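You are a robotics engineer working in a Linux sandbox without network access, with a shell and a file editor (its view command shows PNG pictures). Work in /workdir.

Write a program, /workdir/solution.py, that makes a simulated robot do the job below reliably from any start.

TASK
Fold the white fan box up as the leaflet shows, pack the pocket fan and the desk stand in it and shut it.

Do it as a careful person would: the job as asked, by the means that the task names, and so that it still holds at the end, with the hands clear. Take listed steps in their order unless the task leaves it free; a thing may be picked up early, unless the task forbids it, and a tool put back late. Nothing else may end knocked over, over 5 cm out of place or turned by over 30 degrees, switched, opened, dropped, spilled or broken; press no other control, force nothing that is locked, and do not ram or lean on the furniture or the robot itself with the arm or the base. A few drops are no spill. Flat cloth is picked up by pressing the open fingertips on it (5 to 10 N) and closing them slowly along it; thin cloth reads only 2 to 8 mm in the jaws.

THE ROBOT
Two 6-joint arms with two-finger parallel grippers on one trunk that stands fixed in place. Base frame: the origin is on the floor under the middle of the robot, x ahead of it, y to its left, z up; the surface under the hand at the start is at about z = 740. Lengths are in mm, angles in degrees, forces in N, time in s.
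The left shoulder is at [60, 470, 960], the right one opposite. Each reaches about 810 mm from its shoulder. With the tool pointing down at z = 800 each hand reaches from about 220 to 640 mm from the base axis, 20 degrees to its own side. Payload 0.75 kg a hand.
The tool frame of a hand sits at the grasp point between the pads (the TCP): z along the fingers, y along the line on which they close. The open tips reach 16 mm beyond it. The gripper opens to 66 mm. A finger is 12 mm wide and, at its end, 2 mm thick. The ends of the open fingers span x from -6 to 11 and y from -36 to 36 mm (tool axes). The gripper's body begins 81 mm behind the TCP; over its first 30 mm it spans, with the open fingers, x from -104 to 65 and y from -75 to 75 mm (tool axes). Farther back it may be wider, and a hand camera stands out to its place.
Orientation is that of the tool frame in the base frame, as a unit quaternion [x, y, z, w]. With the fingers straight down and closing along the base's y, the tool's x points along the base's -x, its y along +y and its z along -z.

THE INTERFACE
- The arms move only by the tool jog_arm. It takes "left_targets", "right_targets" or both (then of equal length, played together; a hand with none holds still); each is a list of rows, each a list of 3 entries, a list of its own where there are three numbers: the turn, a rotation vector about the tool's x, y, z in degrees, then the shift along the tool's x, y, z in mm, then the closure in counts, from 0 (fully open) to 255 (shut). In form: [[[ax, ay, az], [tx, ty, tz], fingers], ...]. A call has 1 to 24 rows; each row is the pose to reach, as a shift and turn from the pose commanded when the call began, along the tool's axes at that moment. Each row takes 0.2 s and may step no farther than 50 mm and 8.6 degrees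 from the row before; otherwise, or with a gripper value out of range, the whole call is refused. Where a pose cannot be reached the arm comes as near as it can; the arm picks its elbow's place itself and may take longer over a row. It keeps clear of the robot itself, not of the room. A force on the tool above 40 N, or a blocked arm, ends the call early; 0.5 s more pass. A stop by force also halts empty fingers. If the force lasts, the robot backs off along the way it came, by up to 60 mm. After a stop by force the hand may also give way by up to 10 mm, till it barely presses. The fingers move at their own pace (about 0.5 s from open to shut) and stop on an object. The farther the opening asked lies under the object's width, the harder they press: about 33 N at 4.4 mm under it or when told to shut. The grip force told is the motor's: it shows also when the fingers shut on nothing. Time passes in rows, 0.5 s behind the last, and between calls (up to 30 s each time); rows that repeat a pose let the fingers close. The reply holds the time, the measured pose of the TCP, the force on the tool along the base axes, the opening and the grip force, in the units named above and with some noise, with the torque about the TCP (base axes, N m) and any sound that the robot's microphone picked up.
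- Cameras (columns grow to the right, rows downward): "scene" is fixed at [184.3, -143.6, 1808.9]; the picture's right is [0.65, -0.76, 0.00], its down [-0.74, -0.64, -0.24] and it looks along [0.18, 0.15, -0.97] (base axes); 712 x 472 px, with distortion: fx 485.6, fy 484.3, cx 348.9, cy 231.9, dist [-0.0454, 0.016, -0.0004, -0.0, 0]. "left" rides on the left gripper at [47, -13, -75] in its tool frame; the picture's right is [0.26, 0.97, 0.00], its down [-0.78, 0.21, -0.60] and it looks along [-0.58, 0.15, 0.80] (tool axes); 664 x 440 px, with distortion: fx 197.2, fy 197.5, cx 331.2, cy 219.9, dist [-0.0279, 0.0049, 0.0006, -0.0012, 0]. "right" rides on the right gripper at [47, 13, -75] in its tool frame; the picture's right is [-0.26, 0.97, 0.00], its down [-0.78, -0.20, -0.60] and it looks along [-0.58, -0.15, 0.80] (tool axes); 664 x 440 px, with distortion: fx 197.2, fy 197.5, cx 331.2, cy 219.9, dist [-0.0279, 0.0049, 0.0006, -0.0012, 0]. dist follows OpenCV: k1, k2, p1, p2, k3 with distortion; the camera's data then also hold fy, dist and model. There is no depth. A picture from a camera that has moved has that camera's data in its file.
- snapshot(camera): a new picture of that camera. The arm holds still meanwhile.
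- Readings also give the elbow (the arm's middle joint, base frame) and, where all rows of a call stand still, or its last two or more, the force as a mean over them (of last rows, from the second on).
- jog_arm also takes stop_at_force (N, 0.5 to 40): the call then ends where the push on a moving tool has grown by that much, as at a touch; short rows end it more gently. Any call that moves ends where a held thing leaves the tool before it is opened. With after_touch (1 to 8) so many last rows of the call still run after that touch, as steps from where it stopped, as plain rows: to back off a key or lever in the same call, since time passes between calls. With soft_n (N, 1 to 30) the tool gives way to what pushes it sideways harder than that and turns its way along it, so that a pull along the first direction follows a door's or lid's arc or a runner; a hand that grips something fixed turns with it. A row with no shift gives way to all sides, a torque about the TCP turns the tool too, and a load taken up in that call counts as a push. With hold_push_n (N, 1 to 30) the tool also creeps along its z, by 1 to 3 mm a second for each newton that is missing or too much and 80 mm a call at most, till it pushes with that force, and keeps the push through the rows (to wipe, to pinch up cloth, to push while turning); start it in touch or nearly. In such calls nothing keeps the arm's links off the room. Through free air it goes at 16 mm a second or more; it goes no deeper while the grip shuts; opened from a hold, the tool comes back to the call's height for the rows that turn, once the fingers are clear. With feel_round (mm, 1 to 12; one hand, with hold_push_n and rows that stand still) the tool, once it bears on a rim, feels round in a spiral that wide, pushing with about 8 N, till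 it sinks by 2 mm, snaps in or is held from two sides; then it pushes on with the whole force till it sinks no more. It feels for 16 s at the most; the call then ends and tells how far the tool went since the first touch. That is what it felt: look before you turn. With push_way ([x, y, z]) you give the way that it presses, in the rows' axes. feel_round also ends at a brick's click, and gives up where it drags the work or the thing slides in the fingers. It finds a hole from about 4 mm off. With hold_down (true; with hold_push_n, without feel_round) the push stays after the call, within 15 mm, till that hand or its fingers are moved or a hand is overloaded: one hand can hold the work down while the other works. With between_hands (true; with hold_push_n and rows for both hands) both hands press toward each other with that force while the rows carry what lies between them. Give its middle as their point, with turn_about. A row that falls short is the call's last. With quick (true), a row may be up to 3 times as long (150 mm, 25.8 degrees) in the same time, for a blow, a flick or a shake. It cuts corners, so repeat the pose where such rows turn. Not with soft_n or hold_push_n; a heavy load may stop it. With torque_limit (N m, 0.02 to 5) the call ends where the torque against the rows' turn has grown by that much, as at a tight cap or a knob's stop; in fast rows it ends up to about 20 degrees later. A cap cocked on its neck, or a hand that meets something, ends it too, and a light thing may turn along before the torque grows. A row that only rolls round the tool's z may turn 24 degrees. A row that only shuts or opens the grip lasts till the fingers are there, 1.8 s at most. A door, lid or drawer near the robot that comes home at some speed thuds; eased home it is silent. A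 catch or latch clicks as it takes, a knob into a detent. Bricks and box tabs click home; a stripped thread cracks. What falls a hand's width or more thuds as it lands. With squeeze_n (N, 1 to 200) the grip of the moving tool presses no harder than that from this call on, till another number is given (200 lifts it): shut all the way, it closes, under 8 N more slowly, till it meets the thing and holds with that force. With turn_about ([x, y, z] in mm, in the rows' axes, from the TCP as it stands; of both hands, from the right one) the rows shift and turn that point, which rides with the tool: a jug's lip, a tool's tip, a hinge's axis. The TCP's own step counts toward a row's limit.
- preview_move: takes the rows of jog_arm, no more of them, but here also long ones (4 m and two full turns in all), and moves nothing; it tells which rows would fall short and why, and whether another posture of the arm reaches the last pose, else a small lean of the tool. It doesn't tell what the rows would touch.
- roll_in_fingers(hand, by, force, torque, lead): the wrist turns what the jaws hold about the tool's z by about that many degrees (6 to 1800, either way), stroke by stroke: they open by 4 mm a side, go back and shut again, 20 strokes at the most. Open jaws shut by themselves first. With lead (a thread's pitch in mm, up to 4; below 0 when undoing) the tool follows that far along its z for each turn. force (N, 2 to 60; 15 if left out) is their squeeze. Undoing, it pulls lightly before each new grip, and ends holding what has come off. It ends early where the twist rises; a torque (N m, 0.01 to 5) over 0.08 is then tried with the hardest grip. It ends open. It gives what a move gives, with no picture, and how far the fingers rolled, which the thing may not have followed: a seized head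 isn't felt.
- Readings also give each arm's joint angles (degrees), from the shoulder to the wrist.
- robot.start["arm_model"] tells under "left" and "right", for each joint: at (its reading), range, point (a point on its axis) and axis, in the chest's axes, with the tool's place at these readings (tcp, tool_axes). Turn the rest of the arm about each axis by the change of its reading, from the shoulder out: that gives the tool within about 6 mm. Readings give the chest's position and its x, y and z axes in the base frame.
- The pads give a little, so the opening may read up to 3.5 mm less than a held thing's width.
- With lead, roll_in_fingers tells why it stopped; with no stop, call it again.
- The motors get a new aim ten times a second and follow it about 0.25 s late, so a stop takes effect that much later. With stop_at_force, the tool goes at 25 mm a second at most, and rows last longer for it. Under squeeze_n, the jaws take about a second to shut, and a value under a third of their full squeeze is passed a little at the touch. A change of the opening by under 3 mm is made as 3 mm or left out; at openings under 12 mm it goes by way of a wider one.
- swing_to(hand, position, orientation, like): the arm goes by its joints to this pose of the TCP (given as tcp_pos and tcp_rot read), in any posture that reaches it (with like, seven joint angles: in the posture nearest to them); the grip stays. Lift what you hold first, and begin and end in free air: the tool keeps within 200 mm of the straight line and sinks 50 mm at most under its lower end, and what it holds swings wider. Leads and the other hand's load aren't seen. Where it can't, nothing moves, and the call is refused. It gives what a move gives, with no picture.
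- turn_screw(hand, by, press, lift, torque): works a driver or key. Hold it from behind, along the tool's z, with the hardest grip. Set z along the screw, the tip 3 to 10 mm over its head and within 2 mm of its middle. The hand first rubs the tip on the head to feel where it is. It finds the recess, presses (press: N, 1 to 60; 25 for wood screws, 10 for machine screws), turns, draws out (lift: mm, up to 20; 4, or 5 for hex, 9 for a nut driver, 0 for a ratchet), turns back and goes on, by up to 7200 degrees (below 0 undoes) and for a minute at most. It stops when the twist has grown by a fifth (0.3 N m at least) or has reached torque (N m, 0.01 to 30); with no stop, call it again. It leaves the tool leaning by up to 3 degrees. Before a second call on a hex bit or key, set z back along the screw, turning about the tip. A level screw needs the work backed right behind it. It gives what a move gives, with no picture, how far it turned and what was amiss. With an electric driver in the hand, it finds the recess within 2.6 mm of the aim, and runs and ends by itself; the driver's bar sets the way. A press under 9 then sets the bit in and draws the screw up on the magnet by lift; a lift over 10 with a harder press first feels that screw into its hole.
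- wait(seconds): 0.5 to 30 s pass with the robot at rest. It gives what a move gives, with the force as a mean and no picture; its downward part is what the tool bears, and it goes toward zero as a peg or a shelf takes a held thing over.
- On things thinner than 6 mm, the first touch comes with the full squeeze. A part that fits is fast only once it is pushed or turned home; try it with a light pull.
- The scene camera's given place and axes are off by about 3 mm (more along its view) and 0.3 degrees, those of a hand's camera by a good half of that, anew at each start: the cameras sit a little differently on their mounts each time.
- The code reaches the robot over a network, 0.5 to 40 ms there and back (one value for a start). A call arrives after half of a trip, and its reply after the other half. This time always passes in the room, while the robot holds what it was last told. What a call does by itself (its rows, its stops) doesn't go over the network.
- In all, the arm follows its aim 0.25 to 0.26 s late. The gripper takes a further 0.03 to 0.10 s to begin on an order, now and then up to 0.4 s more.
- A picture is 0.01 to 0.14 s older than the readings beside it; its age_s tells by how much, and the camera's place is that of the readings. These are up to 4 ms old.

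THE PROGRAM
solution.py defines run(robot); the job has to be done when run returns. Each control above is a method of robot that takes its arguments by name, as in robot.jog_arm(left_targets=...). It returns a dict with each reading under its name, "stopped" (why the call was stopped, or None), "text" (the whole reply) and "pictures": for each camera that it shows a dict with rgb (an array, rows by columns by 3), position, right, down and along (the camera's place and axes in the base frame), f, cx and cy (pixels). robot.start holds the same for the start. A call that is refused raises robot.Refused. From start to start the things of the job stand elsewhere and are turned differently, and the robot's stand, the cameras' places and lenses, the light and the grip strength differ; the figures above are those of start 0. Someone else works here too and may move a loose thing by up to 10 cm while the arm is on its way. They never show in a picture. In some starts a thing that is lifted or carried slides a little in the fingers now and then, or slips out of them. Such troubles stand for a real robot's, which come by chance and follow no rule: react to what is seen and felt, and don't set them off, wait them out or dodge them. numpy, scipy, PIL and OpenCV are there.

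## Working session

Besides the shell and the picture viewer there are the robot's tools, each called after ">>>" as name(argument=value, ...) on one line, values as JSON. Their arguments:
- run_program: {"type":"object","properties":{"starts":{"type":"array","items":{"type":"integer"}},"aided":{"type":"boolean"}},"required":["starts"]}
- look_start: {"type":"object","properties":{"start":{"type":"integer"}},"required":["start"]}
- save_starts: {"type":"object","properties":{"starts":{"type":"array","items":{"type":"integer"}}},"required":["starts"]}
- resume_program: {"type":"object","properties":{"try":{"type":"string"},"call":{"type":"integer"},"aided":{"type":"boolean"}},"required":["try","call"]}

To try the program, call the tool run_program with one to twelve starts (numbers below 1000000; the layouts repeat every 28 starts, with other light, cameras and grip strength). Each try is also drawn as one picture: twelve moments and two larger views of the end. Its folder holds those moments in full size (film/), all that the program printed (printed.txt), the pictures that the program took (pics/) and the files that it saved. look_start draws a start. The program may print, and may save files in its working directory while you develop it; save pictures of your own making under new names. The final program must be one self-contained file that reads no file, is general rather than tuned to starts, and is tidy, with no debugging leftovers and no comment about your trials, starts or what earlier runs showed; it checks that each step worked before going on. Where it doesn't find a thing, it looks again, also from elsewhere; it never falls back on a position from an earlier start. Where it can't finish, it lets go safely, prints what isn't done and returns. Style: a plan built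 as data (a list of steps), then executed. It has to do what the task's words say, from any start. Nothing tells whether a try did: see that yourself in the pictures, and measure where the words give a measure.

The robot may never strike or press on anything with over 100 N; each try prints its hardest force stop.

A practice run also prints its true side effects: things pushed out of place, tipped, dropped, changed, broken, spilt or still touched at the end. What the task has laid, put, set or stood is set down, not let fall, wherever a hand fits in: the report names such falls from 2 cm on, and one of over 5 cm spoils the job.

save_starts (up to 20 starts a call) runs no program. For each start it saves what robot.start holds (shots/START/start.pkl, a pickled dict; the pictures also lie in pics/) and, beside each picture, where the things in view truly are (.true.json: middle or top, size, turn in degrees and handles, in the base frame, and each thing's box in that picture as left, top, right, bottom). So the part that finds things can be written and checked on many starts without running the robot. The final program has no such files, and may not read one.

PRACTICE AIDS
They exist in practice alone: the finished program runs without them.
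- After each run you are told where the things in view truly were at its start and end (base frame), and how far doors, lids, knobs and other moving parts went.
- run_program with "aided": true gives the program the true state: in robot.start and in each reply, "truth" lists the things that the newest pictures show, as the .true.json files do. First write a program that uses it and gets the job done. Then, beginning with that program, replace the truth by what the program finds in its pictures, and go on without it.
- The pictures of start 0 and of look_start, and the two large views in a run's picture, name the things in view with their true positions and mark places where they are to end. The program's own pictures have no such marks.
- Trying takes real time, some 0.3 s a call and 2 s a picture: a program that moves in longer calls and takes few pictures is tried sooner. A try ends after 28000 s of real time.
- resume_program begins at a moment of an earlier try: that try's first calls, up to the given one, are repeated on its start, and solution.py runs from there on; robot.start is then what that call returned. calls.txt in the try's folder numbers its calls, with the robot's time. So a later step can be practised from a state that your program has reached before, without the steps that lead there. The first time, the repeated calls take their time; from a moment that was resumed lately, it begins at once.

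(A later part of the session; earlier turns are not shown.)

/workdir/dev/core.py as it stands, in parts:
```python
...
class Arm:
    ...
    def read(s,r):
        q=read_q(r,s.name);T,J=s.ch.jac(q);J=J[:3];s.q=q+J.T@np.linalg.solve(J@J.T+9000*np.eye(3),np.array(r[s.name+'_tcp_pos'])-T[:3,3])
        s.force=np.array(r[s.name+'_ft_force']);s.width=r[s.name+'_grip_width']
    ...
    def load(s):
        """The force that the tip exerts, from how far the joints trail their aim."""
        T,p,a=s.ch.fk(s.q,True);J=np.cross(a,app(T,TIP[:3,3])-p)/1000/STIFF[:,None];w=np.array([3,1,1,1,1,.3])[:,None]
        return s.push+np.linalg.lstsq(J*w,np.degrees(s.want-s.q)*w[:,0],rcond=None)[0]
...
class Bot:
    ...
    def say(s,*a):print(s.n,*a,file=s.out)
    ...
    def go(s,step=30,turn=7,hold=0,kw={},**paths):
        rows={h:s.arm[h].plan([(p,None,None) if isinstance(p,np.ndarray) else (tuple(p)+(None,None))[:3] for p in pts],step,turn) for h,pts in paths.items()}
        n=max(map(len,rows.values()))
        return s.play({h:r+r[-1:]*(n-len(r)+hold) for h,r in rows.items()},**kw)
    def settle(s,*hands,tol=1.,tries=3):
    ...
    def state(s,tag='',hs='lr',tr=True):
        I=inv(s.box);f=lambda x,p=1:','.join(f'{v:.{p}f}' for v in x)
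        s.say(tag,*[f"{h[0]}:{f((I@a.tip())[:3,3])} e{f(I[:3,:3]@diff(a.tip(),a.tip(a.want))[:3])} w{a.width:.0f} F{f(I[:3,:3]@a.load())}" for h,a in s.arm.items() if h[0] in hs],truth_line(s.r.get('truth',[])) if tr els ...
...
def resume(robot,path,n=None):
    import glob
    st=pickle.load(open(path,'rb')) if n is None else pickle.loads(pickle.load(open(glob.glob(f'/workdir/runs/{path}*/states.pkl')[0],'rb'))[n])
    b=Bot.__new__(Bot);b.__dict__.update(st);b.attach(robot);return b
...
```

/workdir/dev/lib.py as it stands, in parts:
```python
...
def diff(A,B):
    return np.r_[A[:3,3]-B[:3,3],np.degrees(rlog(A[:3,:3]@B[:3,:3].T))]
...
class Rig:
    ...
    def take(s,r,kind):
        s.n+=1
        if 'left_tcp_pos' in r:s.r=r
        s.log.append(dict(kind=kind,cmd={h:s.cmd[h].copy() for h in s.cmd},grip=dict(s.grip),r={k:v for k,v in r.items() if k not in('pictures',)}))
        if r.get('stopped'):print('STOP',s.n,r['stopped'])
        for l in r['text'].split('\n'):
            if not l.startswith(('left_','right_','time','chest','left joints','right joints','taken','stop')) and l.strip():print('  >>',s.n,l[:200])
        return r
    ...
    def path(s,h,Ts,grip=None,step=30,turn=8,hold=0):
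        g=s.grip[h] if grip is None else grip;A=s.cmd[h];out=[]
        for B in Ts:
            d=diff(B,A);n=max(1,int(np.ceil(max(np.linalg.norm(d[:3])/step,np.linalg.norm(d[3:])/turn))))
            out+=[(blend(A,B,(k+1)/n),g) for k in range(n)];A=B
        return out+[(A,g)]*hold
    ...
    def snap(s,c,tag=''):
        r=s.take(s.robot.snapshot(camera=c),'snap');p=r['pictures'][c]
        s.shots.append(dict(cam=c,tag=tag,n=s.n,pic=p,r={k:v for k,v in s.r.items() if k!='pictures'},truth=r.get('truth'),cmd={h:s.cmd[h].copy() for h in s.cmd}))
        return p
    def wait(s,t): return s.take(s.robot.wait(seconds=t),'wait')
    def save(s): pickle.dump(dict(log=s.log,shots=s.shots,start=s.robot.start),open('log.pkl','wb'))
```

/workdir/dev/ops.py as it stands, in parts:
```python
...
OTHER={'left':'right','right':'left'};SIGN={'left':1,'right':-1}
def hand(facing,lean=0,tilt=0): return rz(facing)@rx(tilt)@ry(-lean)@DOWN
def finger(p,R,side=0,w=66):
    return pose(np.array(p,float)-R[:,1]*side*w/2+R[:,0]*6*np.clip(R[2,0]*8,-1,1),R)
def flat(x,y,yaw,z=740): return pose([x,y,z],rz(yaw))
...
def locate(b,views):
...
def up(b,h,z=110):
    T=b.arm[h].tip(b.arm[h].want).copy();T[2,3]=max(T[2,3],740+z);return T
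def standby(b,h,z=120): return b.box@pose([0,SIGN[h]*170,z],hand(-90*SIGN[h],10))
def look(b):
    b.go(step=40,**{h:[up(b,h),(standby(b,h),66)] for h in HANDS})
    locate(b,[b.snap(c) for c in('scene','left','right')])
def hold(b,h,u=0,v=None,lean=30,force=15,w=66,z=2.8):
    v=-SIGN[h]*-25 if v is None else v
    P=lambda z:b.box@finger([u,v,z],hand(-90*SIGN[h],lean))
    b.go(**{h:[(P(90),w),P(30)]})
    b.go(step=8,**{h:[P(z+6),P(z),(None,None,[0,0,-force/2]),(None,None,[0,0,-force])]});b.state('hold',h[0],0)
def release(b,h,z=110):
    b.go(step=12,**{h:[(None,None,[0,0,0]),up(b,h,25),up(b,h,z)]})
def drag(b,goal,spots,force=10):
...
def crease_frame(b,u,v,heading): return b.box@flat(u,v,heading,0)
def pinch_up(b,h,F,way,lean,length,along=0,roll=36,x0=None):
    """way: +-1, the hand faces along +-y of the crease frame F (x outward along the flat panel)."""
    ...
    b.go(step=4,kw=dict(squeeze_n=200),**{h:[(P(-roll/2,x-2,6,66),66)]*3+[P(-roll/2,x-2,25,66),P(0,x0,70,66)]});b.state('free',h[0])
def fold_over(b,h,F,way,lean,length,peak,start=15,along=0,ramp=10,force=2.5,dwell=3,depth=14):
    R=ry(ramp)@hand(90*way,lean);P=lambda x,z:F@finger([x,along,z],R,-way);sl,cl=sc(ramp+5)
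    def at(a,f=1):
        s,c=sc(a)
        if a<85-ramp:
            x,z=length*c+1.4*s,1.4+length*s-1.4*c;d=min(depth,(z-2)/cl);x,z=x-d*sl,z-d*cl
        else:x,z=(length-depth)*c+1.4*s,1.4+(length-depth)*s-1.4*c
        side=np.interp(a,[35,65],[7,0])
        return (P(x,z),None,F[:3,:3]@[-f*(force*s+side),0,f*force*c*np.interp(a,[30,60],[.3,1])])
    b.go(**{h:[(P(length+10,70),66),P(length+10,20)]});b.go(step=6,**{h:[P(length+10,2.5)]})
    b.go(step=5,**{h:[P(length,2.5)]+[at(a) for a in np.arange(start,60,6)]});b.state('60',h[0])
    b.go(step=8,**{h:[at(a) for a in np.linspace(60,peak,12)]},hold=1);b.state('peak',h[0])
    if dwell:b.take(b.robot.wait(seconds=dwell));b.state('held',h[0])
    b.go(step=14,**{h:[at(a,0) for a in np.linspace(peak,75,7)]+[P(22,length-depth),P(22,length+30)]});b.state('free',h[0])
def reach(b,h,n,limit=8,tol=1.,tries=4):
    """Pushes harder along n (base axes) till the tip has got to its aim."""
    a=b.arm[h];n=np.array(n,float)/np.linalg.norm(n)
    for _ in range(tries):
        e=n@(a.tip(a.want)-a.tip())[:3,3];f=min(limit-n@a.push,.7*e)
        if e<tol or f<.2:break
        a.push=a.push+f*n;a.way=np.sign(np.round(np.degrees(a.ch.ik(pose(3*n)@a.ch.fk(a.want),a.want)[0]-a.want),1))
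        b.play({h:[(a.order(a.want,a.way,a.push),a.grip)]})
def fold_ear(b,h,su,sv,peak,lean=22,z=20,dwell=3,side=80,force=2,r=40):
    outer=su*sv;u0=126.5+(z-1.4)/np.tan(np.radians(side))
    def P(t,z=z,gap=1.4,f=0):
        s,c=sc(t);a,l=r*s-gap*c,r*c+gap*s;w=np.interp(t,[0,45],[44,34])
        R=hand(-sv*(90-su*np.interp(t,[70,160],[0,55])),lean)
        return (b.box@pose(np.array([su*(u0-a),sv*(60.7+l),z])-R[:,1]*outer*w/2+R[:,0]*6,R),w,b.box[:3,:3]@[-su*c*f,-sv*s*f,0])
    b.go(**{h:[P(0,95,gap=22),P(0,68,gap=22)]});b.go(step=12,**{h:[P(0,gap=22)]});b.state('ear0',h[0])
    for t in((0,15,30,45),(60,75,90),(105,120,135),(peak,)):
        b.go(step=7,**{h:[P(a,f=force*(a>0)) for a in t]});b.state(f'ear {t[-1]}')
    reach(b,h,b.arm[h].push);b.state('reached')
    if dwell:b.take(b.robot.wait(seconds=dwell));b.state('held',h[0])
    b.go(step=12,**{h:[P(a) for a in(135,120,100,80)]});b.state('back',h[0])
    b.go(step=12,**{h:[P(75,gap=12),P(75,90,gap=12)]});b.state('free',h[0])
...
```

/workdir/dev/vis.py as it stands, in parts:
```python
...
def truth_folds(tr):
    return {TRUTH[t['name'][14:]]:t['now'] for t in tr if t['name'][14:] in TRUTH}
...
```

>>> resume_program(try="027_start21", call=177, aided=true)

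```text
start 21: the program crashed; ended at 382 s after 46 calls; force stops 4, the hardest at 46 N; side effects: fan box front is still touched; fan box inner is still touched; picture: runs/032_start21/film.png
truly, at the start (base frame, mm): white fan box middle [393.0, 94.0, 741.0], turned -178.0 degrees; pocket fan middle [329.0, 394.0, 751.0], turned 43.0 degrees; white fan box inside top [393.0, 93.0, 743.0], turned -178.0 degrees; desk stand middle [471.0, -259.0, 748.0], turned -125.0 degrees; white fan box inner wall middle [388.0, 244.0, 741.0], turned to -0.0 degrees (shut 90.0, open 0.0); white fan box wall top middle [389.0, 215.0, 741.0], turned to -0.0 degrees (shut 90.0, open 0.0); white fan box front wall middle [390.0, 185.0, 741.0], turned to -0.0 degrees (shut 90.0, open 0.0); white fan box left front ear middle [543.0, 189.0, 741.0], turned to -0.0 degrees (shut 90.0, open 0.0); white fan box right back ear middle [243.0, -1.0, 741.0], turned to 0.0 degrees (shut 90.0, open 0.0); white fan box right lid wing middle [258.0, -90.0, 741.0], turned to 0.0 degrees (shut 90.0, open 0.0); white fan box back wall middle [396.0, 4.0, 741.0], turned to -0.0 degrees (shut 90.0, open 0.0); white fan box right side middle [240.0, 89.0, 741.0], turned to 0.0 degrees (shut 90.0, open 0.0); white fan box lid middle [399.0, -82.0, 741.0], turned to -0.0 degrees (shut 90.0, open 0.0); white fan box left side middle [546.0, 99.0, 741.0], turned to 0.0 degrees (shut 90.0, open 0.0); white fan box lid flap middle [402.0, -163.0, 741.0], turned to -0.0 degrees (shut 90.0, open 0.0); white fan box right front ear middle [237.0, 179.0, 741.0], turned to -0.0 degrees (shut 90.0, open 0.0)
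truly, at the end (base frame, mm): white fan box middle [378.0, 20.0, 741.0], turned 174.0 degrees; pocket fan middle [329.0, 394.0, 751.0], turned 43.0 degrees; white fan box inside top [377.0, 18.0, 743.0], turned 174.0 degrees; desk stand middle [499.0, -271.0, 748.0], turned -126.0 degrees; white fan box inner wall middle [382.0, 68.0, 778.0], turned to 127.1 degrees (shut 90.0, open 0.0); white fan box front wall middle [384.0, 83.0, 768.0], turned to 90.4 degrees (shut 90.0, open 0.0); white fan box wall top middle [384.0, 82.0, 798.0], turned to 24.5 degrees (shut 90.0, open 0.0); white fan box left front ear middle [482.0, 70.0, 770.0], turned to 89.9 degrees (shut 90.0, open 0.0); white fan box left side middle [505.0, 7.0, 768.0], turned to 86.7 degrees (shut 90.0, open 0.0); white fan box right front ear middle [286.0, 90.0, 769.0], turned to 89.9 degrees (shut 90.0, open 0.0); white fan box left back ear middle [471.0, -62.0, 770.0], turned to 67.1 degrees (shut 90.0, open 0.0); white fan box right side middle [250.0, 32.0, 768.0], turned to 87.1 degrees (shut 90.0, open 0.0); white fan box right back ear middle [273.0, -36.0, 769.0], turned to 81.1 degrees (shut 90.0, open 0.0); white fan box back wall middle [369.0, -71.0, 741.0], turned to -0.0 degrees (shut 90.0, open 0.0); white fan box lid middle [360.0, -156.0, 742.0], turned to 0.0 degrees (shut 90.0, open 0.0); white fan box right lid wing middle [219.0, -145.0, 742.0], turned to 0.0 degrees (shut 90.0, open 0.0)
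truly, parts that move: white fan box inner wall turns from 90 (shut) to 0 (open) degrees: -0 at the start, -0 to 127.1 on the way, 127.1 at the end; white fan box wall top turns from 90 (shut) to 0 (open) degrees: -0 at the start, -0 to 24.8 on the way, 24.5 at the end; white fan box front wall turns from 90 (shut) to 0 (open) degrees: -0 at the start, -0.2 to 94.6 on the way, 90.4 at the end; white fan box left front ear turns from 90 (shut) to 0 (open) degrees: -0 at the start, -0 to 110.9 on the way, 89.9 at the end; white fan box right back ear turns from 90 (shut) to 0 (open) degrees: 0 at the start, 0 to 85.5 on the way, 81.1 at the end; white fan box right lid wing turns from 90 (shut) to 0 (open) degrees: 0 at the start, 0 to 0 on the way, 0 at the end; white fan box back wall turns from 90 (shut) to 0 (open) degrees: -0 at the start, -0 to -0 on the way, -0 at the end; white fan box right side turns from 90 (shut) to 0 (open) degrees: 0 at the start, 0 to 87.1 on the way, 87.1 at the end
Traceback (most recent call last):
  File "solution.py", line 5, in run
    try: exp(b)
         ~~~^^^
  File "solution.py", line 14, in exp
    press_rim(b,'right')
    ~~~~~~~~~^^^^^^^^^^^
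  File "/workdir/dev/ops.py", line 121, in press_rim
    b.go(**{h:[(P(85),20)]});b.go(step=6,**{h:[P(66),P(58)]});b.state('rim')
    ~~~~^^^^^^^^^^^^^^^^^^^^
  File "/workdir/dev/core.py", line 84, in go
    return s.play({h:r+r[-1:]*(n-len(r)+hold) for h,r in rows.items()},**kw)
           ~~~~~~^^^^^^^^^^^^^^^^^^^^^^^^^^^^^^^^^^^^^^^^^^^^^^^^^^^^^^^^^^^
  File "/workdir/dev/core.py", line 79, in play
    if 'out of reach' in r['text']:raise RuntimeError('out of reach')
                                   ^^^^^^^^^^^^^^^^^^^^^^^^^^^^^^^^^^
RuntimeError: out of reach
```

```bash
cd /workdir; dev/o 2 -2
```

```text
runs/032_start21
179 hold l:-1.5,159.4,2.5 e-1.5,0.3,-1.4 w20 F-0.5,0.3,-8.8 r:-0.4,-259.9,3.5 e-0.4,-0.8,-0.3 w20 F-0.8,0.3,-10.1 
180 dragged l:-62.7,139.0,3.2 e-2.4,2.3,-0.7 w21 F-6.8,-5.2,-12.3 r:-25.9,-282.1,3.6 e-4.9,-2.4,-0.2 w20 F0.1,-2.5,-15.2 | 374,11,742 y-6 Ffe=68 Fs=79 Nfe=85 Ns=77
181 eased l:-62.8,139.3,3.1 e-2.4,2.6,-0.8 w21 F1.0,-2.0,-11.6 r:-25.8,-281.9,3.6 e-4.8,-2.3,-0.2 w20 F5.7,2.6,-14.8 | 374,11,742 y-6
182 up l:1.2,158.8,111.2 e1.2,-0.3,1.2 w20 F-1.3,0.4,-0.6 r:1.6,-259.1,112.5 e1.6,0.0,2.5 w20 F0.7,1.1,-3.3 | 374,11,742 y-6
186 locate 3 3 [ 5.4  2.3 -1.3] res [1.5 1.5 1.8] box [373.5  11.9] -5.3 | 374,11,742 y-6 Fbe=67 Nbe=85
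193 down l:27.9,154.3,-0.0 e-2.1,-0.1,-1.4 w66 F0.1,1.0,-14.2 
194 shut l:27.6,152.3,-0.0 e-2.4,-2.1,-1.4 w53 F-0.5,2.2,-13.5 | 375,14,742 y-5
200 held l:27.8,146.5,18.2 e-2.2,-2.8,-0.2 w52 F1.0,-1.6,-14.1 | 375,14,742 y-5 inner=29 rim=11
201 back l:28.7,152.1,11.7 e-1.3,-1.0,0.7 w48 F1.2,-0.1,-0.8 | 375,14,742 y-5 inner=13 rim=1
202 free l:29.9,154.3,69.7 e-0.1,-0.1,-0.3 w66 F-0.5,0.9,0.8 | 375,13,742 y-6
205 locate 2 2 [0.7 2.4 0.2] res [1.3 1.8] box [374.4  14.3] -5.1 | 375,13,742 y-6
207 hold r:-39.3,-5.4,6.4 e0.7,1.4,0.6 w20 F-1.7,-3.7,-20.3 
209 f0 l:42.7,199.3,1.0 e-2.3,-0.7,-2.0 w20 F0.2,1.4,2.2 | 376,14,741 y-6
210 f1 l:46.5,168.3,47.4 e1.5,5.8,0.0 w19 F1.7,-8.6,-0.5 | 377,13,741 y-6 front=14 inner=29 rim=13
211 f2 l:46.2,104.8,95.3 e1.2,-0.7,0.7 w59 F-2.1,-2.9,0.0 | 377,13,741 y-6 front=69 Ffe=83 Fs=75
212 f3 l:46.2,52.8,68.8 e1.2,-0.8,9.6 w65 F5.2,-6.4,-12.5 | 377,13,741 y-6 front=94 inner=50 Ffe=107 Nfe=110 rim=24
213 p l:47.0,51.1,64.7 e2.0,-0.9,14.7 w64 F7.9,-10.1,-20.6 | 377,13,741 y-6 inner=56 Ffe=109 Fs=77
214 p l:47.3,50.6,61.9 e2.3,-2.4,17.9 w64 F8.8,-10.7,-25.0 | 377,13,741 y-6 inner=60
215 >> stopped in row 3 (left hand): the force on the tool passed its limit at 46 N (the readings are from after the stop); the commanded pose is now the measured one
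215 p l:47.5,50.9,61.3 e0.0,0.0,0.0 w66 F0.0,0.0,0.0 | 378,12,741 y-7 inner=62 Ffe=110 Nfe=113 Ns=78
216 >> stopped in row 10 (left hand): the force on the tool passed its limit at 40 N (the readings are from after the stop); the commanded pose is now the measured one
216 p l:49.7,48.3,58.4 e0.0,0.0,0.0 w66 F0.0,0.0,0.0 | 380,9,741 y-7 inner=66 Fs=80 Ns=80
217 >> stopped in row 11 (left hand): the force on the tool passed its limit at 40 N (the readings are from after the stop); the commanded pose is now the measured one
217 p l:50.1,48.1,56.5 e0.0,0.0,0.0 w66 F0.0,0.0,0.0 | 380,8,741 y-7 inner=68
218 p l:50.0,48.0,53.8 e5.0,-10.1,23.8 w66 F3.8,-3.7,-32.6 | 380,8,741 y-7 front=93 inner=71 Fs=82 Ns=82
219 >> stopped in row 1 (left hand): the force on the tool passed its limit at 40 N (the readings are from after the stop); the commanded pose is now the measured one
219 p l:49.9,48.4,54.1 e0.0,0.0,0.0 w66 F0.0,0.0,0.0 | 381,7,741 y-7
220 p l:50.9,48.3,51.8 e5.9,-9.8,24.8 w66 F4.1,-2.2,-20.6 | 381,7,741 y-7 inner=76 Fs=84 Nfe=111 Ns=84
221 shut l:43.0,58.6,19.7 e-2.0,0.6,-7.3 w28 F-2.9,3.5,4.2 | 378,20,741 y-6 front=90 inner=127 Ffe=90 Fs=86 Nbe=81 Nfe=90 Ns=87
223 >> right hand out of reach, approached as far as the arm can: row 1 (row 1: the arm would meet the other arm; short by 10.0 mm and 2.0 degrees)
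```

```bash
cd /workdir
python3 - <<'E'
s=open('/workdir/dev/ops.py').read()
s=s.replace("""hold=1);b.state('peak',h[0])
""","""hold=1);b.state('peak',h[0])
    for _ in range(2):
        reach(b,h,b.arm[h].push,limit=limit);b.state('reached',h[0])
        if dwell>5:b.take(b.robot.wait(seconds=4));b.state('held',h[0])
""").replace("dwell=3,depth=14):","dwell=3,depth=14,limit=14):")
s+='''def nudge(b,h,su,lean=22):
    R=hand(-90*SIGN[h],lean);side=su*SIGN[h]
    P=lambda u,z:(b.box@finger([su*u,SIGN[h]*30,z],R,side,40),40)
    b.go(**{h:[P(150,85)]});b.go(step=10,**{h:[P(150,40)]});b.go(step=4,hold=3,**{h:[P(123,40)]});b.state('nudge',h[0])
    b.go(step=8,**{h:[P(143,40),P(143,90)]});b.state('nudged',h[0])
def grab_base(b,h,u):hold(b,h,u,SIGN[h]*17,force=22,w=6)
def rest(b,h):b.go(step=40,**{h:[up(b,h),(standby(b,h),66)]})
'''
s=s.replace("def fold_ear(b,h,su,sv,peak,lean=22,z=20,dwell=3,side=80,force=2,r=40):","def fold_ear(b,h,su,sv,peak,lean=22,z=18,dwell=3,side=86,force=1.5,r=40):").replace("b.state(f'ear {t[-1]}')","b.state(f'ear {t[-1]}',h[0])").replace("reach(b,h,b.arm[h].push);b.state('reached')","reach(b,h,b.arm[h].push)")
open('/workdir/dev/ops.py','w').write(s)
E
cat > solution.py <<'E'
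import sys; sys.path.insert(0,'/workdir/dev')
from ops import *
def run(robot):
    b=resume(robot,'020',58)
    try: exp(b)
    finally: b.save()
def exp(b):
    grab_base(b,'right',-45)
    fold_over(b,'left',crease_frame(b,126.5,0,0),-1,25,53.2,153,along=35,ramp=6,start=8,dwell=10)
    rest(b,'left');release(b,'right');look(b)
    drag(b,flat(418,60,-10),dict(left=(0,165),right=(0,-265)));look(b)
    pinch_up(b,'left',crease_frame(b,-126.5,0,180),1,0,53.2,along=-45);look(b)
    grab_base(b,'right',45)
    fold_over(b,'left',crease_frame(b,-126.5,0,180),1,15,53.2,158,along=-35,ramp=6,start=8,dwell=10)
    rest(b,'left');release(b,'right');look(b)
    drag(b,flat(370,25,-3),dict(left=(0,165),right=(0,-265)));look(b)
    for h,sv in(('left',1),('right',-1)):
        for su in(1,-1):
            grab_base(b,OTHER[h],-su*45)
            fold_ear(b,h,su,sv,154)
            if sv<0:nudge(b,h,su)
            rest(b,h);release(b,OTHER[h],40)
        look(b)
E
```

```text
(no output)
```

>>> resume_program(try="020_start21", call=58, aided=true)

```text
start 21: the program crashed; ended at 179 s after 50 calls; force stops 0; side effects: fan box is still touched; picture: runs/033_start21/film.png
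truly, at the start (base frame, mm): white fan box middle [393.0, 94.0, 741.0], turned -178.0 degrees; pocket fan middle [329.0, 394.0, 751.0], turned 43.0 degrees; white fan box inside top [393.0, 93.0, 743.0], turned -178.0 degrees; desk stand middle [471.0, -259.0, 748.0], turned -125.0 degrees; white fan box inner wall middle [388.0, 244.0, 741.0], turned to -0.0 degrees (shut 90.0, open 0.0); white fan box wall top middle [389.0, 215.0, 741.0], turned to -0.0 degrees (shut 90.0, open 0.0); white fan box front wall middle [390.0, 185.0, 741.0], turned to -0.0 degrees (shut 90.0, open 0.0); white fan box left front ear middle [543.0, 189.0, 741.0], turned to -0.0 degrees (shut 90.0, open 0.0); white fan box right back ear middle [243.0, -1.0, 741.0], turned to 0.0 degrees (shut 90.0, open 0.0); white fan box right lid wing middle [258.0, -90.0, 741.0], turned to 0.0 degrees (shut 90.0, open 0.0); white fan box back wall middle [396.0, 4.0, 741.0], turned to -0.0 degrees (shut 90.0, open 0.0); white fan box right side middle [240.0, 89.0, 741.0], turned to 0.0 degrees (shut 90.0, open 0.0); white fan box lid middle [399.0, -82.0, 741.0], turned to -0.0 degrees (shut 90.0, open 0.0); white fan box left side middle [546.0, 99.0, 741.0], turned to 0.0 degrees (shut 90.0, open 0.0); white fan box lid flap middle [402.0, -163.0, 741.0], turned to -0.0 degrees (shut 90.0, open 0.0); white fan box right front ear middle [237.0, 179.0, 741.0], turned to -0.0 degrees (shut 90.0, open 0.0)
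truly, at the end (base frame, mm): white fan box middle [411.0, 64.0, 741.0], turned 171.0 degrees; pocket fan middle [329.0, 394.0, 751.0], turned 43.0 degrees; white fan box inside top [411.0, 62.0, 743.0], turned 171.0 degrees; desk stand middle [471.0, -259.0, 748.0], turned -125.0 degrees; white fan box right side middle [260.0, 88.0, 742.0], turned to 1.0 degrees (shut 90.0, open 0.0); white fan box right front ear middle [274.0, 177.0, 742.0], turned to 0.0 degrees (shut 90.0, open 0.0); white fan box left side middle [534.0, 45.0, 768.0], turned to 94.6 degrees (shut 90.0, open 0.0); white fan box back wall middle [397.0, -26.0, 741.0], turned to 0.0 degrees (shut 90.0, open 0.0); white fan box left back ear middle [540.0, -40.0, 769.0], turned to -41.2 degrees (shut 90.0, open 0.0); white fan box front wall middle [425.0, 154.0, 742.0], turned to 0.0 degrees (shut 90.0, open 0.0); white fan box right back ear middle [246.0, -1.0, 742.0], turned to 0.0 degrees (shut 90.0, open 0.0); white fan box left front ear middle [565.0, 125.0, 769.0], turned to -38.7 degrees (shut 90.0, open 0.0); white fan box wall top middle [430.0, 183.0, 742.0], turned to -0.0 degrees (shut 90.0, open 0.0); white fan box lid middle [384.0, -110.0, 742.0], turned to -0.0 degrees (shut 90.0, open 0.0); white fan box inner wall middle [434.0, 212.0, 742.0], turned to 0.0 degrees (shut 90.0, open 0.0); white fan box left lid wing middle [523.0, -135.0, 742.0], turned to 0.0 degrees (shut 90.0, open 0.0)
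truly, parts that move: white fan box inner wall turns from 90 (shut) to 0 (open) degrees: -0 at the start, -0 to -0 on the way, 0 at the end; white fan box wall top turns from 90 (shut) to 0 (open) degrees: -0 at the start, -0 to -0 on the way, -0 at the end; white fan box front wall turns from 90 (shut) to 0 (open) degrees: -0 at the start, -0 to -0 on the way, 0 at the end; white fan box left front ear turns from 90 (shut) to 0 (open) degrees: -0 at the start, -68.6 to -0 on the way, -38.7 at the end; white fan box right back ear turns from 90 (shut) to 0 (open) degrees: 0 at the start, 0 to 0 on the way, 0 at the end; white fan box right lid wing turns from 90 (shut) to 0 (open) degrees: 0 at the start, 0 to 0 on the way, 0 at the end; white fan box back wall turns from 90 (shut) to 0 (open) degrees: -0 at the start, -0 to -0 on the way, 0 at the end; white fan box right side turns from 90 (shut) to 0 (open) degrees: 0 at the start, 0 to 12 on the way, 1 at the end
Traceback (most recent call last):
  File "solution.py", line 5, in run
    try: exp(b)
         ~~~^^^
  File "solution.py", line 14, in exp
    fold_over(b,'left',crease_frame(b,-126.5,0,180),1,15,53.2,158,along=-35,ramp=6,start=8,dwell=10)
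    ~~~~~~~~~^^^^^^^^^^^^^^^^^^^^^^^^^^^^^^^^^^^^^^^^^^^^^^^^^^^^^^^^^^^^^^^^^^^^^^^^^^^^^^^^^^^^^^^
  File "/workdir/dev/ops.py", line 71, in fold_over
    b.go(**{h:[(P(length+10,70),66),P(length+10,20)]});b.go(step=6,**{h:[P(length+10,2.5)]})
                                                       ~~~~^^^^^^^^^^^^^^^^^^^^^^^^^^^^^^^^^
  File "/workdir/dev/core.py", line 84, in go
    return s.play({h:r+r[-1:]*(n-len(r)+hold) for h,r in rows.items()},**kw)
           ~~~~~~^^^^^^^^^^^^^^^^^^^^^^^^^^^^^^^^^^^^^^^^^^^^^^^^^^^^^^^^^^^
  File "/workdir/dev/core.py", line 79, in play
    if 'out of reach' in r['text']:raise RuntimeError('out of reach')
                                   ^^^^^^^^^^^^^^^^^^^^^^^^^^^^^^^^^^
RuntimeError: out of reach
```

```bash
cd /workdir; N=120 dev/o 3 -3 | grep -v -E ' (eased|up|hold|ear0|down|shut|back) '
```

```text
runs/033_start21
63 60 l:118.5,28.9,33.7 e-3.7,-0.6,-3.2 w66 F-3.3,0.5,2.2 | 331,65,741 y-6 Fs=57
64 peak l:65.4,30.2,31.7 e5.8,0.6,5.3 w66 F-3.8,-0.7,-5.5 | 331,65,741 y-6 Fbe=-5 Ffe=-5 Fs=138
68 reached l:61.1,30.3,26.1 e1.5,0.8,-0.4 w66 F-9.3,1.8,-10.4 | 331,65,741 y-6 Fbe=-32 Ffe=-33 Fs=148
69 held l:58.4,30.6,20.4 e-1.3,1.0,-6.0 w66 F-11.0,4.8,-4.3 | 331,65,741 y-6 Fbe=-72 Ffe=-68 Fs=159
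69 reached l:58.4,30.6,20.4 e-1.3,1.0,-6.0 w66 F-11.0,4.8,-4.3 | 331,65,741 y-6
70 held l:58.1,30.8,20.5 e-1.5,1.2,-5.9 w66 F-10.7,4.5,-4.5 | 331,65,741 y-6
71 held l:58.0,31.0,20.4 e-1.7,1.4,-6.1 w66 F-10.8,4.6,-4.4 | 331,65,741 y-6
72 free l:116.4,29.7,89.6 e0.5,0.2,0.5 w66 F0.0,-0.3,-0.4 | 331,65,741 y-6 Fbe=-41 Ffe=-39 Fs=95
78 locate 3 3 [-2.7  0.4  0.8] res [10.6  1.7  0.8] box [330.1  65.7] -5.9 | 331,65,742 y-6
81 dragged l:101.8,163.6,2.5 e2.3,1.6,-1.3 w21 F4.9,0.9,-5.7 r:70.0,-251.4,3.5 e0.7,3.7,-0.3 w20 F7.0,-4.1,-5.1 | 412,64,742 y-9
87 locate 3 3 [-7.8  4.5  1.4] res [73.   1.9  0.7] box [411.1  65.8] -8.6 | 412,64,742 y-9
98 held l:-145.4,45.7,17.7 e1.2,0.7,-2.4 w51 F1.0,0.9,-11.6 | 409,64,742 y-9
100 free l:-151.0,44.7,70.1 e1.2,-0.3,0.1 w66 F-1.5,0.3,0.8 | 411,64,742 y-9
104 locate 3 3 [-1.3 -0.4  0.1] res [1.2 2.8 0.8] box [409.7  65.6] -8.6 | 411,64,742 y-9
108 >> left hand out of reach, approached as far as the arm can: row 3 (row 3: the arm would meet the robot's body; short by 7.0 mm and 0.0 degrees)
```

```bash
cd /workdir; sed -n '/^87 /,/^100 /p' runs/033_start21/out.txt; python3 - <<'E'
import sys; sys.path.insert(0,'/workdir/dev')
from ops import *
for run,a,z in(('033',90,99),('027',126,134)):
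    L=pickle.load(open(f'runs/{run}_start21/log.pkl','rb'))
    for e in L['log']:
        if a<=e['n']<=z:
            r=e['r'];tr=r.get('truth',[])
            T={t['name'][14:]:t for t in tr}
            print(e['n'],e['left']['tip'][:3,3],diff(e['left']['tip'],e['left']['goal']),r['left_grip_width'],r['left_gripper_force'],T['']['centre'],T.get('right side',{}).get('now'),T.get('right front ear',{}).get('now'),list(T)[:0])
E
```

```text
87 locate 3 3 [-7.8  4.5  1.4] res [73.   1.9  0.7] box [411.1  65.8] -8.6 | 412,64,742 y-9
91 down l:-152.1,45.5,0.7 e0.0,0.5,-0.7 w66 F-0.3,0.4,-14.8 
92 shut l:-152.0,45.1,0.6 e0.2,0.1,-0.8 w59 F-0.5,0.9,-14.2 | 409,64,742 y-9
98 held l:-145.4,45.7,17.7 e1.2,0.7,-2.4 w51 F1.0,0.9,-11.6 | 409,64,742 y-9
99 back l:-149.8,45.2,10.9 e1.0,0.2,-1.0 w53 F-1.2,1.2,3.1 | 409,64,742 y-9
100 free l:-151.0,44.7,70.1 e1.2,-0.3,0.1 w66 F-1.5,0.3,0.8 | 411,64,742 y-9
90 [267.5 133.2 748.3] [ 0.2  0.  -0.3 -0.  -0.   0.1] 65.6 0.0 [471.0, -259.0, 748.0] 0.0 0.0 []
91 [267.5 133.6 740.7] [ 0.1  0.5 -0.7  0.1 -0.1  0. ] 65.6 0.1 [471.0, -259.0, 748.0] 0.0 0.0 []
92 [267.6 133.2 740.6] [ 0.2  0.1 -0.8  0.1 -0.1 -0.3] 58.8 8.9 [471.0, -259.0, 748.0] 0.0 0.0 []
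93 [268.1 133.2 746.4] [ 0.5  0.1 -0.5  0.1 -0.1 -0.3] 58.5 5.5 [471.0, -259.0, 748.0] 12.0 0.0 []
94 [269.7 133.2 749.4] [ 1.3  0.2 -1.5 -0.1 -0.2 -0.5] 52.0 0.0 [471.0, -259.0, 748.0] 1.0 0.0 []
95 [271.4 132.8 752.6] [ 1.5  0.1 -2.1  0.2 -0.6 -0.5] 51.7 0.1 [471.0, -259.0, 748.0] 1.0 0.0 []
96 [272.5 132.9 755.2] [ 1.3  0.3 -2.3  0.4 -0.4 -0.4] 51.5 0.0 [471.0, -259.0, 748.0] 1.0 0.0 []
97 [274.1 132.9 757.7] [ 1.2  0.6 -2.4  0.  -0.4 -0.5] 51.3 0.0 [471.0, -259.0, 748.0] 1.0 0.0 []
98 [274.2 132.8 757.7] [ 1.3  0.5 -2.4 -0.  -0.3 -0.4] 51.2 0.0 [471.0, -259.0, 748.0] 1.0 0.0 []
99 [269.8 133.  750.9] [ 1.   0.1 -1.   0.  -0.3  0.1] 52.7 0.1 [471.0, -259.0, 748.0] 1.0 0.0 []
126 [269.2  93.5 740.8] [-0.8  0.4 -0.6  0.   0.  -0.2] 65.8 0.2 [498.0, -271.0, 748.0] 0.0 0.0 []
127 [268.2  93.2 740.8] [-1.8  0.1 -0.6  0.1 -0.1 -0.5] 58.3 8.8 [498.0, -271.0, 748.0] 0.1 0.0 []
128 [268.7  93.4 746.1] [-1.5  0.3 -0.7  0.5 -0.3 -0.6] 58.0 5.6 [498.0, -271.0, 748.0] 11.8 0.0 []
129 [269.2  93.5 750.2] [-1.9  0.5 -0.7  0.5 -0.2 -0.6] 55.9 5.5 [498.0, -271.0, 748.0] 20.1 0.0 []
130 [270.6  93.3 753.7] [-1.9  0.6 -1.   0.5 -0.3 -0.8] 55.4 3.6 [498.0, -271.0, 748.0] 28.6 0.0 []
131 [272.2  93.1 756.3] [-1.7  0.6 -1.   0.4 -0.3 -0.8] 54.9 5.2 [498.0, -271.0, 748.0] 35.1 0.0 []
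132 [273.8  93.  758.4] [-1.7  0.7 -1.5  0.3 -0.5 -0.7] 54.6 3.3 [498.0, -271.0, 748.0] 41.3 0.0 []
133 [273.9  92.9 758.5] [-1.6  0.7 -1.4  0.3 -0.4 -0.7] 54.4 3.5 [498.0, -271.0, 748.0] 41.5 0.0 []
134 [270.4  92.2 751. ] [-1.1 -0.7 -0.8 -0.  -0.2 -0.2] 53.6 0.5 [498.0, -271.0, 748.0] 20.3 0.0 []
```

```bash
cd /workdir; cat > solution.py <<'E'
import sys; sys.path.insert(0,'/workdir/dev')
from ops import *
def run(robot):
    b=resume(robot,'033',90)
    try: exp(b)
    finally: b.save()
def ang(b,n='near side'):return truth_folds(b.r['truth']).get(n,-99)
def trial(b,sq,press=20,tilt=2.5,roll=-12,h='left',way=1,length=53.2,along=-45):
    F=crease_frame(b,-126.5,0,180);R=lambda t:ry(t)@hand(90*way);P=lambda t,x,z,w:F@finger([x,along,z],R(t),way,w);x0=-7.3
    b.go(step=8,**{h:[(P(tilt,x0,10,66),66)]});b.settle(h)
    b.go(step=3,**{h:[P(tilt,x0,2.8,66),(None,None,[0,0,-press/2]),(None,None,[0,0,-press])]})
    r=b.go(hold=4,kw=dict(squeeze_n=max(sq,11)),**{h:[(None,length-3)]});w=b.arm[h].width;x=x0+(66-w)/2;o=[f"sq{sq} p{press} t{tilt} w{w} g{r[h+'_gripper_force']}"]
    r=b.go(turn=4,kw=dict(squeeze_n=sq),**{h:[(P(t,x,2.8,w),None,F[:3,:3]@[-2,0,-press]) for t in(roll/2,roll)]})
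    for k in range(4):
        o.append(f"[{ang(b):.1f} w{b.r[h+'_grip_width']} g{b.r[h+'_gripper_force']}]");b.take(b.robot.wait(seconds=(1,2,4,.5)[k]))
    b.go(step=6,turn=5,**{h:[P(0,x,2.8,w),(None,None,[0,0,0])]})
    b.go(step=4,kw=dict(squeeze_n=200),**{h:[(P(0,x0,6,66),66)]*3+[P(0,x0,25,66)]});b.say(*o,'set',ang(b))
    locate(b,[b.snap('right')])
def exp(b):
    for sq,press,tilt in((6,20,2.5),(9,20,2.5),(12,20,2.5),(16,24,2.5),(20,26,2.5),(9,20,4.5),(9,20,1),(12,14,2.5)):trial(b,sq,press,tilt)
E
```

```text
(no output)
```

>>> resume_program(try="033_start21", call=90, aided=true)

```text
start 21: the program ran to its end; ended at 341 s after 95 calls; force stops 1, the hardest at 44 N; side effects: none; picture: runs/034_start21/film.png
truly, at the start (base frame, mm): white fan box middle [393.0, 94.0, 741.0], turned -178.0 degrees; pocket fan middle [329.0, 394.0, 751.0], turned 43.0 degrees; white fan box inside top [393.0, 93.0, 743.0], turned -178.0 degrees; desk stand middle [471.0, -259.0, 748.0], turned -125.0 degrees; white fan box inner wall middle [388.0, 244.0, 741.0], turned to -0.0 degrees (shut 90.0, open 0.0); white fan box wall top middle [389.0, 215.0, 741.0], turned to -0.0 degrees (shut 90.0, open 0.0); white fan box front wall middle [390.0, 185.0, 741.0], turned to -0.0 degrees (shut 90.0, open 0.0); white fan box left front ear middle [543.0, 189.0, 741.0], turned to -0.0 degrees (shut 90.0, open 0.0); white fan box right back ear middle [243.0, -1.0, 741.0], turned to 0.0 degrees (shut 90.0, open 0.0); white fan box right lid wing middle [258.0, -90.0, 741.0], turned to 0.0 degrees (shut 90.0, open 0.0); white fan box back wall middle [396.0, 4.0, 741.0], turned to -0.0 degrees (shut 90.0, open 0.0); white fan box right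 side middle [240.0, 89.0, 741.0], turned to 0.0 degrees (shut 90.0, open 0.0); white fan box lid middle [399.0, -82.0, 741.0], turned to -0.0 degrees (shut 90.0, open 0.0); white fan box left side middle [546.0, 99.0, 741.0], turned to 0.0 degrees (shut 90.0, open 0.0); white fan box lid flap middle [402.0, -163.0, 741.0], turned to -0.0 degrees (shut 90.0, open 0.0); white fan box right front ear middle [237.0, 179.0, 741.0], turned to -0.0 degrees (shut 90.0, open 0.0)
truly, at the end (base frame, mm): white fan box middle [418.0, 55.0, 742.0], turned 169.0 degrees; pocket fan middle [329.0, 394.0, 751.0], turned 43.0 degrees; white fan box inside top [418.0, 54.0, 743.0], turned 169.0 degrees; desk stand middle [472.0, -262.0, 748.0], turned -126.0 degrees; white fan box right front ear middle [286.0, 173.0, 748.0], turned to -0.0 degrees (shut 90.0, open 0.0); white fan box right side middle [268.0, 84.0, 748.0], turned to 14.1 degrees (shut 90.0, open 0.0); white fan box lid middle [385.0, -118.0, 742.0], turned to 0.0 degrees (shut 90.0, open 0.0); white fan box right back ear middle [252.0, -4.0, 748.0], turned to -0.0 degrees (shut 90.0, open 0.0); white fan box back wall middle [401.0, -34.0, 742.0], turned to -0.0 degrees (shut 90.0, open 0.0); white fan box lid flap middle [369.0, -197.0, 741.0], turned to -0.0 degrees (shut 90.0, open 0.0); white fan box front wall middle [435.0, 145.0, 742.0], turned to 0.0 degrees (shut 90.0, open 0.0); white fan box wall top middle [441.0, 174.0, 742.0], turned to -0.0 degrees (shut 90.0, open 0.0); white fan box inner wall middle [446.0, 203.0, 742.0], turned to 0.0 degrees (shut 90.0, open 0.0); white fan box left lid wing middle [523.0, -147.0, 742.0], turned to 0.1 degrees (shut 90.0, open 0.0); white fan box left back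 ear middle [544.0, -53.0, 769.0], turned to -41.1 degrees (shut 90.0, open 0.0); white fan box right lid wing middle [245.0, -94.0, 742.0], turned to 0.0 degrees (shut 90.0, open 0.0)
truly, parts that move: white fan box inner wall turns from 90 (shut) to 0 (open) degrees: -0 at the start, -0 to -0 on the way, 0 at the end; white fan box wall top turns from 90 (shut) to 0 (open) degrees: -0 at the start, -0 to -0 on the way, -0 at the end; white fan box front wall turns from 90 (shut) to 0 (open) degrees: -0 at the start, -0 to -0 on the way, 0 at the end; white fan box left front ear turns from 90 (shut) to 0 (open) degrees: -0 at the start, -68.6 to -0 on the way, -38.7 at the end; white fan box right back ear turns from 90 (shut) to 0 (open) degrees: 0 at the start, 0 to 0 on the way, -0 at the end; white fan box right lid wing turns from 90 (shut) to 0 (open) degrees: 0 at the start, 0 to 0 on the way, 0 at the end; white fan box back wall turns from 90 (shut) to 0 (open) degrees: -0 at the start, -0 to -0 on the way, -0 at the end; white fan box right side turns from 90 (shut) to 0 (open) degrees: 0 at the start, 0 to 28.8 on the way, 14.1 at the end
```

```bash
cd /workdir; dev/o | grep -v locate
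```

```text
runs/034_start21
100 sq6 p20 t2.5 w59.3 g8.8 [16.5 w58.5 g4.9] [16.6 w58.5 g4.8] [16.6 w58.5 g5.0] [16.6 w58.3 g5.2] set 3.2
114 sq9 p20 t2.5 w58.7 g9.4 [19.4 w58.0 g7.9] [19.5 w58.0 g7.8] [19.5 w58.0 g7.9] [19.6 w58.0 g7.5] set 6.6
126 sq12 p20 t2.5 w59.3 g10.0 [23.0 w58.3 g10.4] [23.1 w58.3 g10.2] [23.1 w58.3 g9.9] [23.1 w58.1 g9.4] set 9.4
137 sq16 p24 t2.5 w57.6 g14.8 [26.2 w56.8 g15.7] [26.2 w56.8 g15.0] [26.2 w56.8 g15.5] [26.3 w56.6 g14.7] set 12.4
148 sq20 p26 t2.5 w55.9 g18.5 [28.5 w54.2 g13.1] [28.6 w54.2 g12.9] [28.7 w54.2 g12.9] [28.7 w54.2 g13.3] set 13.7
152 >> stopped in row 1 (left hand): the force on the tool passed its limit at 44 N (the readings are from after the stop); the commanded pose is now the measured one
159 sq9 p20 t4.5 w54.7 g1.4 [4.4 w48.5 g0.1] [4.3 w48.5 g0.0] [4.3 w48.3 g0.1] [4.3 w48.3 g0.1] set 9.6
173 sq9 p20 t1 w59.2 g8.7 [24.5 w58.3 g6.0] [24.7 w58.3 g5.5] [24.8 w58.3 g5.4] [24.8 w58.3 g5.8] set 12.0
184 sq12 p14 t2.5 w56.4 g9.6 [28.6 w55.4 g10.0] [28.6 w55.4 g10.0] [28.7 w55.4 g10.5] [28.8 w55.4 g10.2] set 14.1
```

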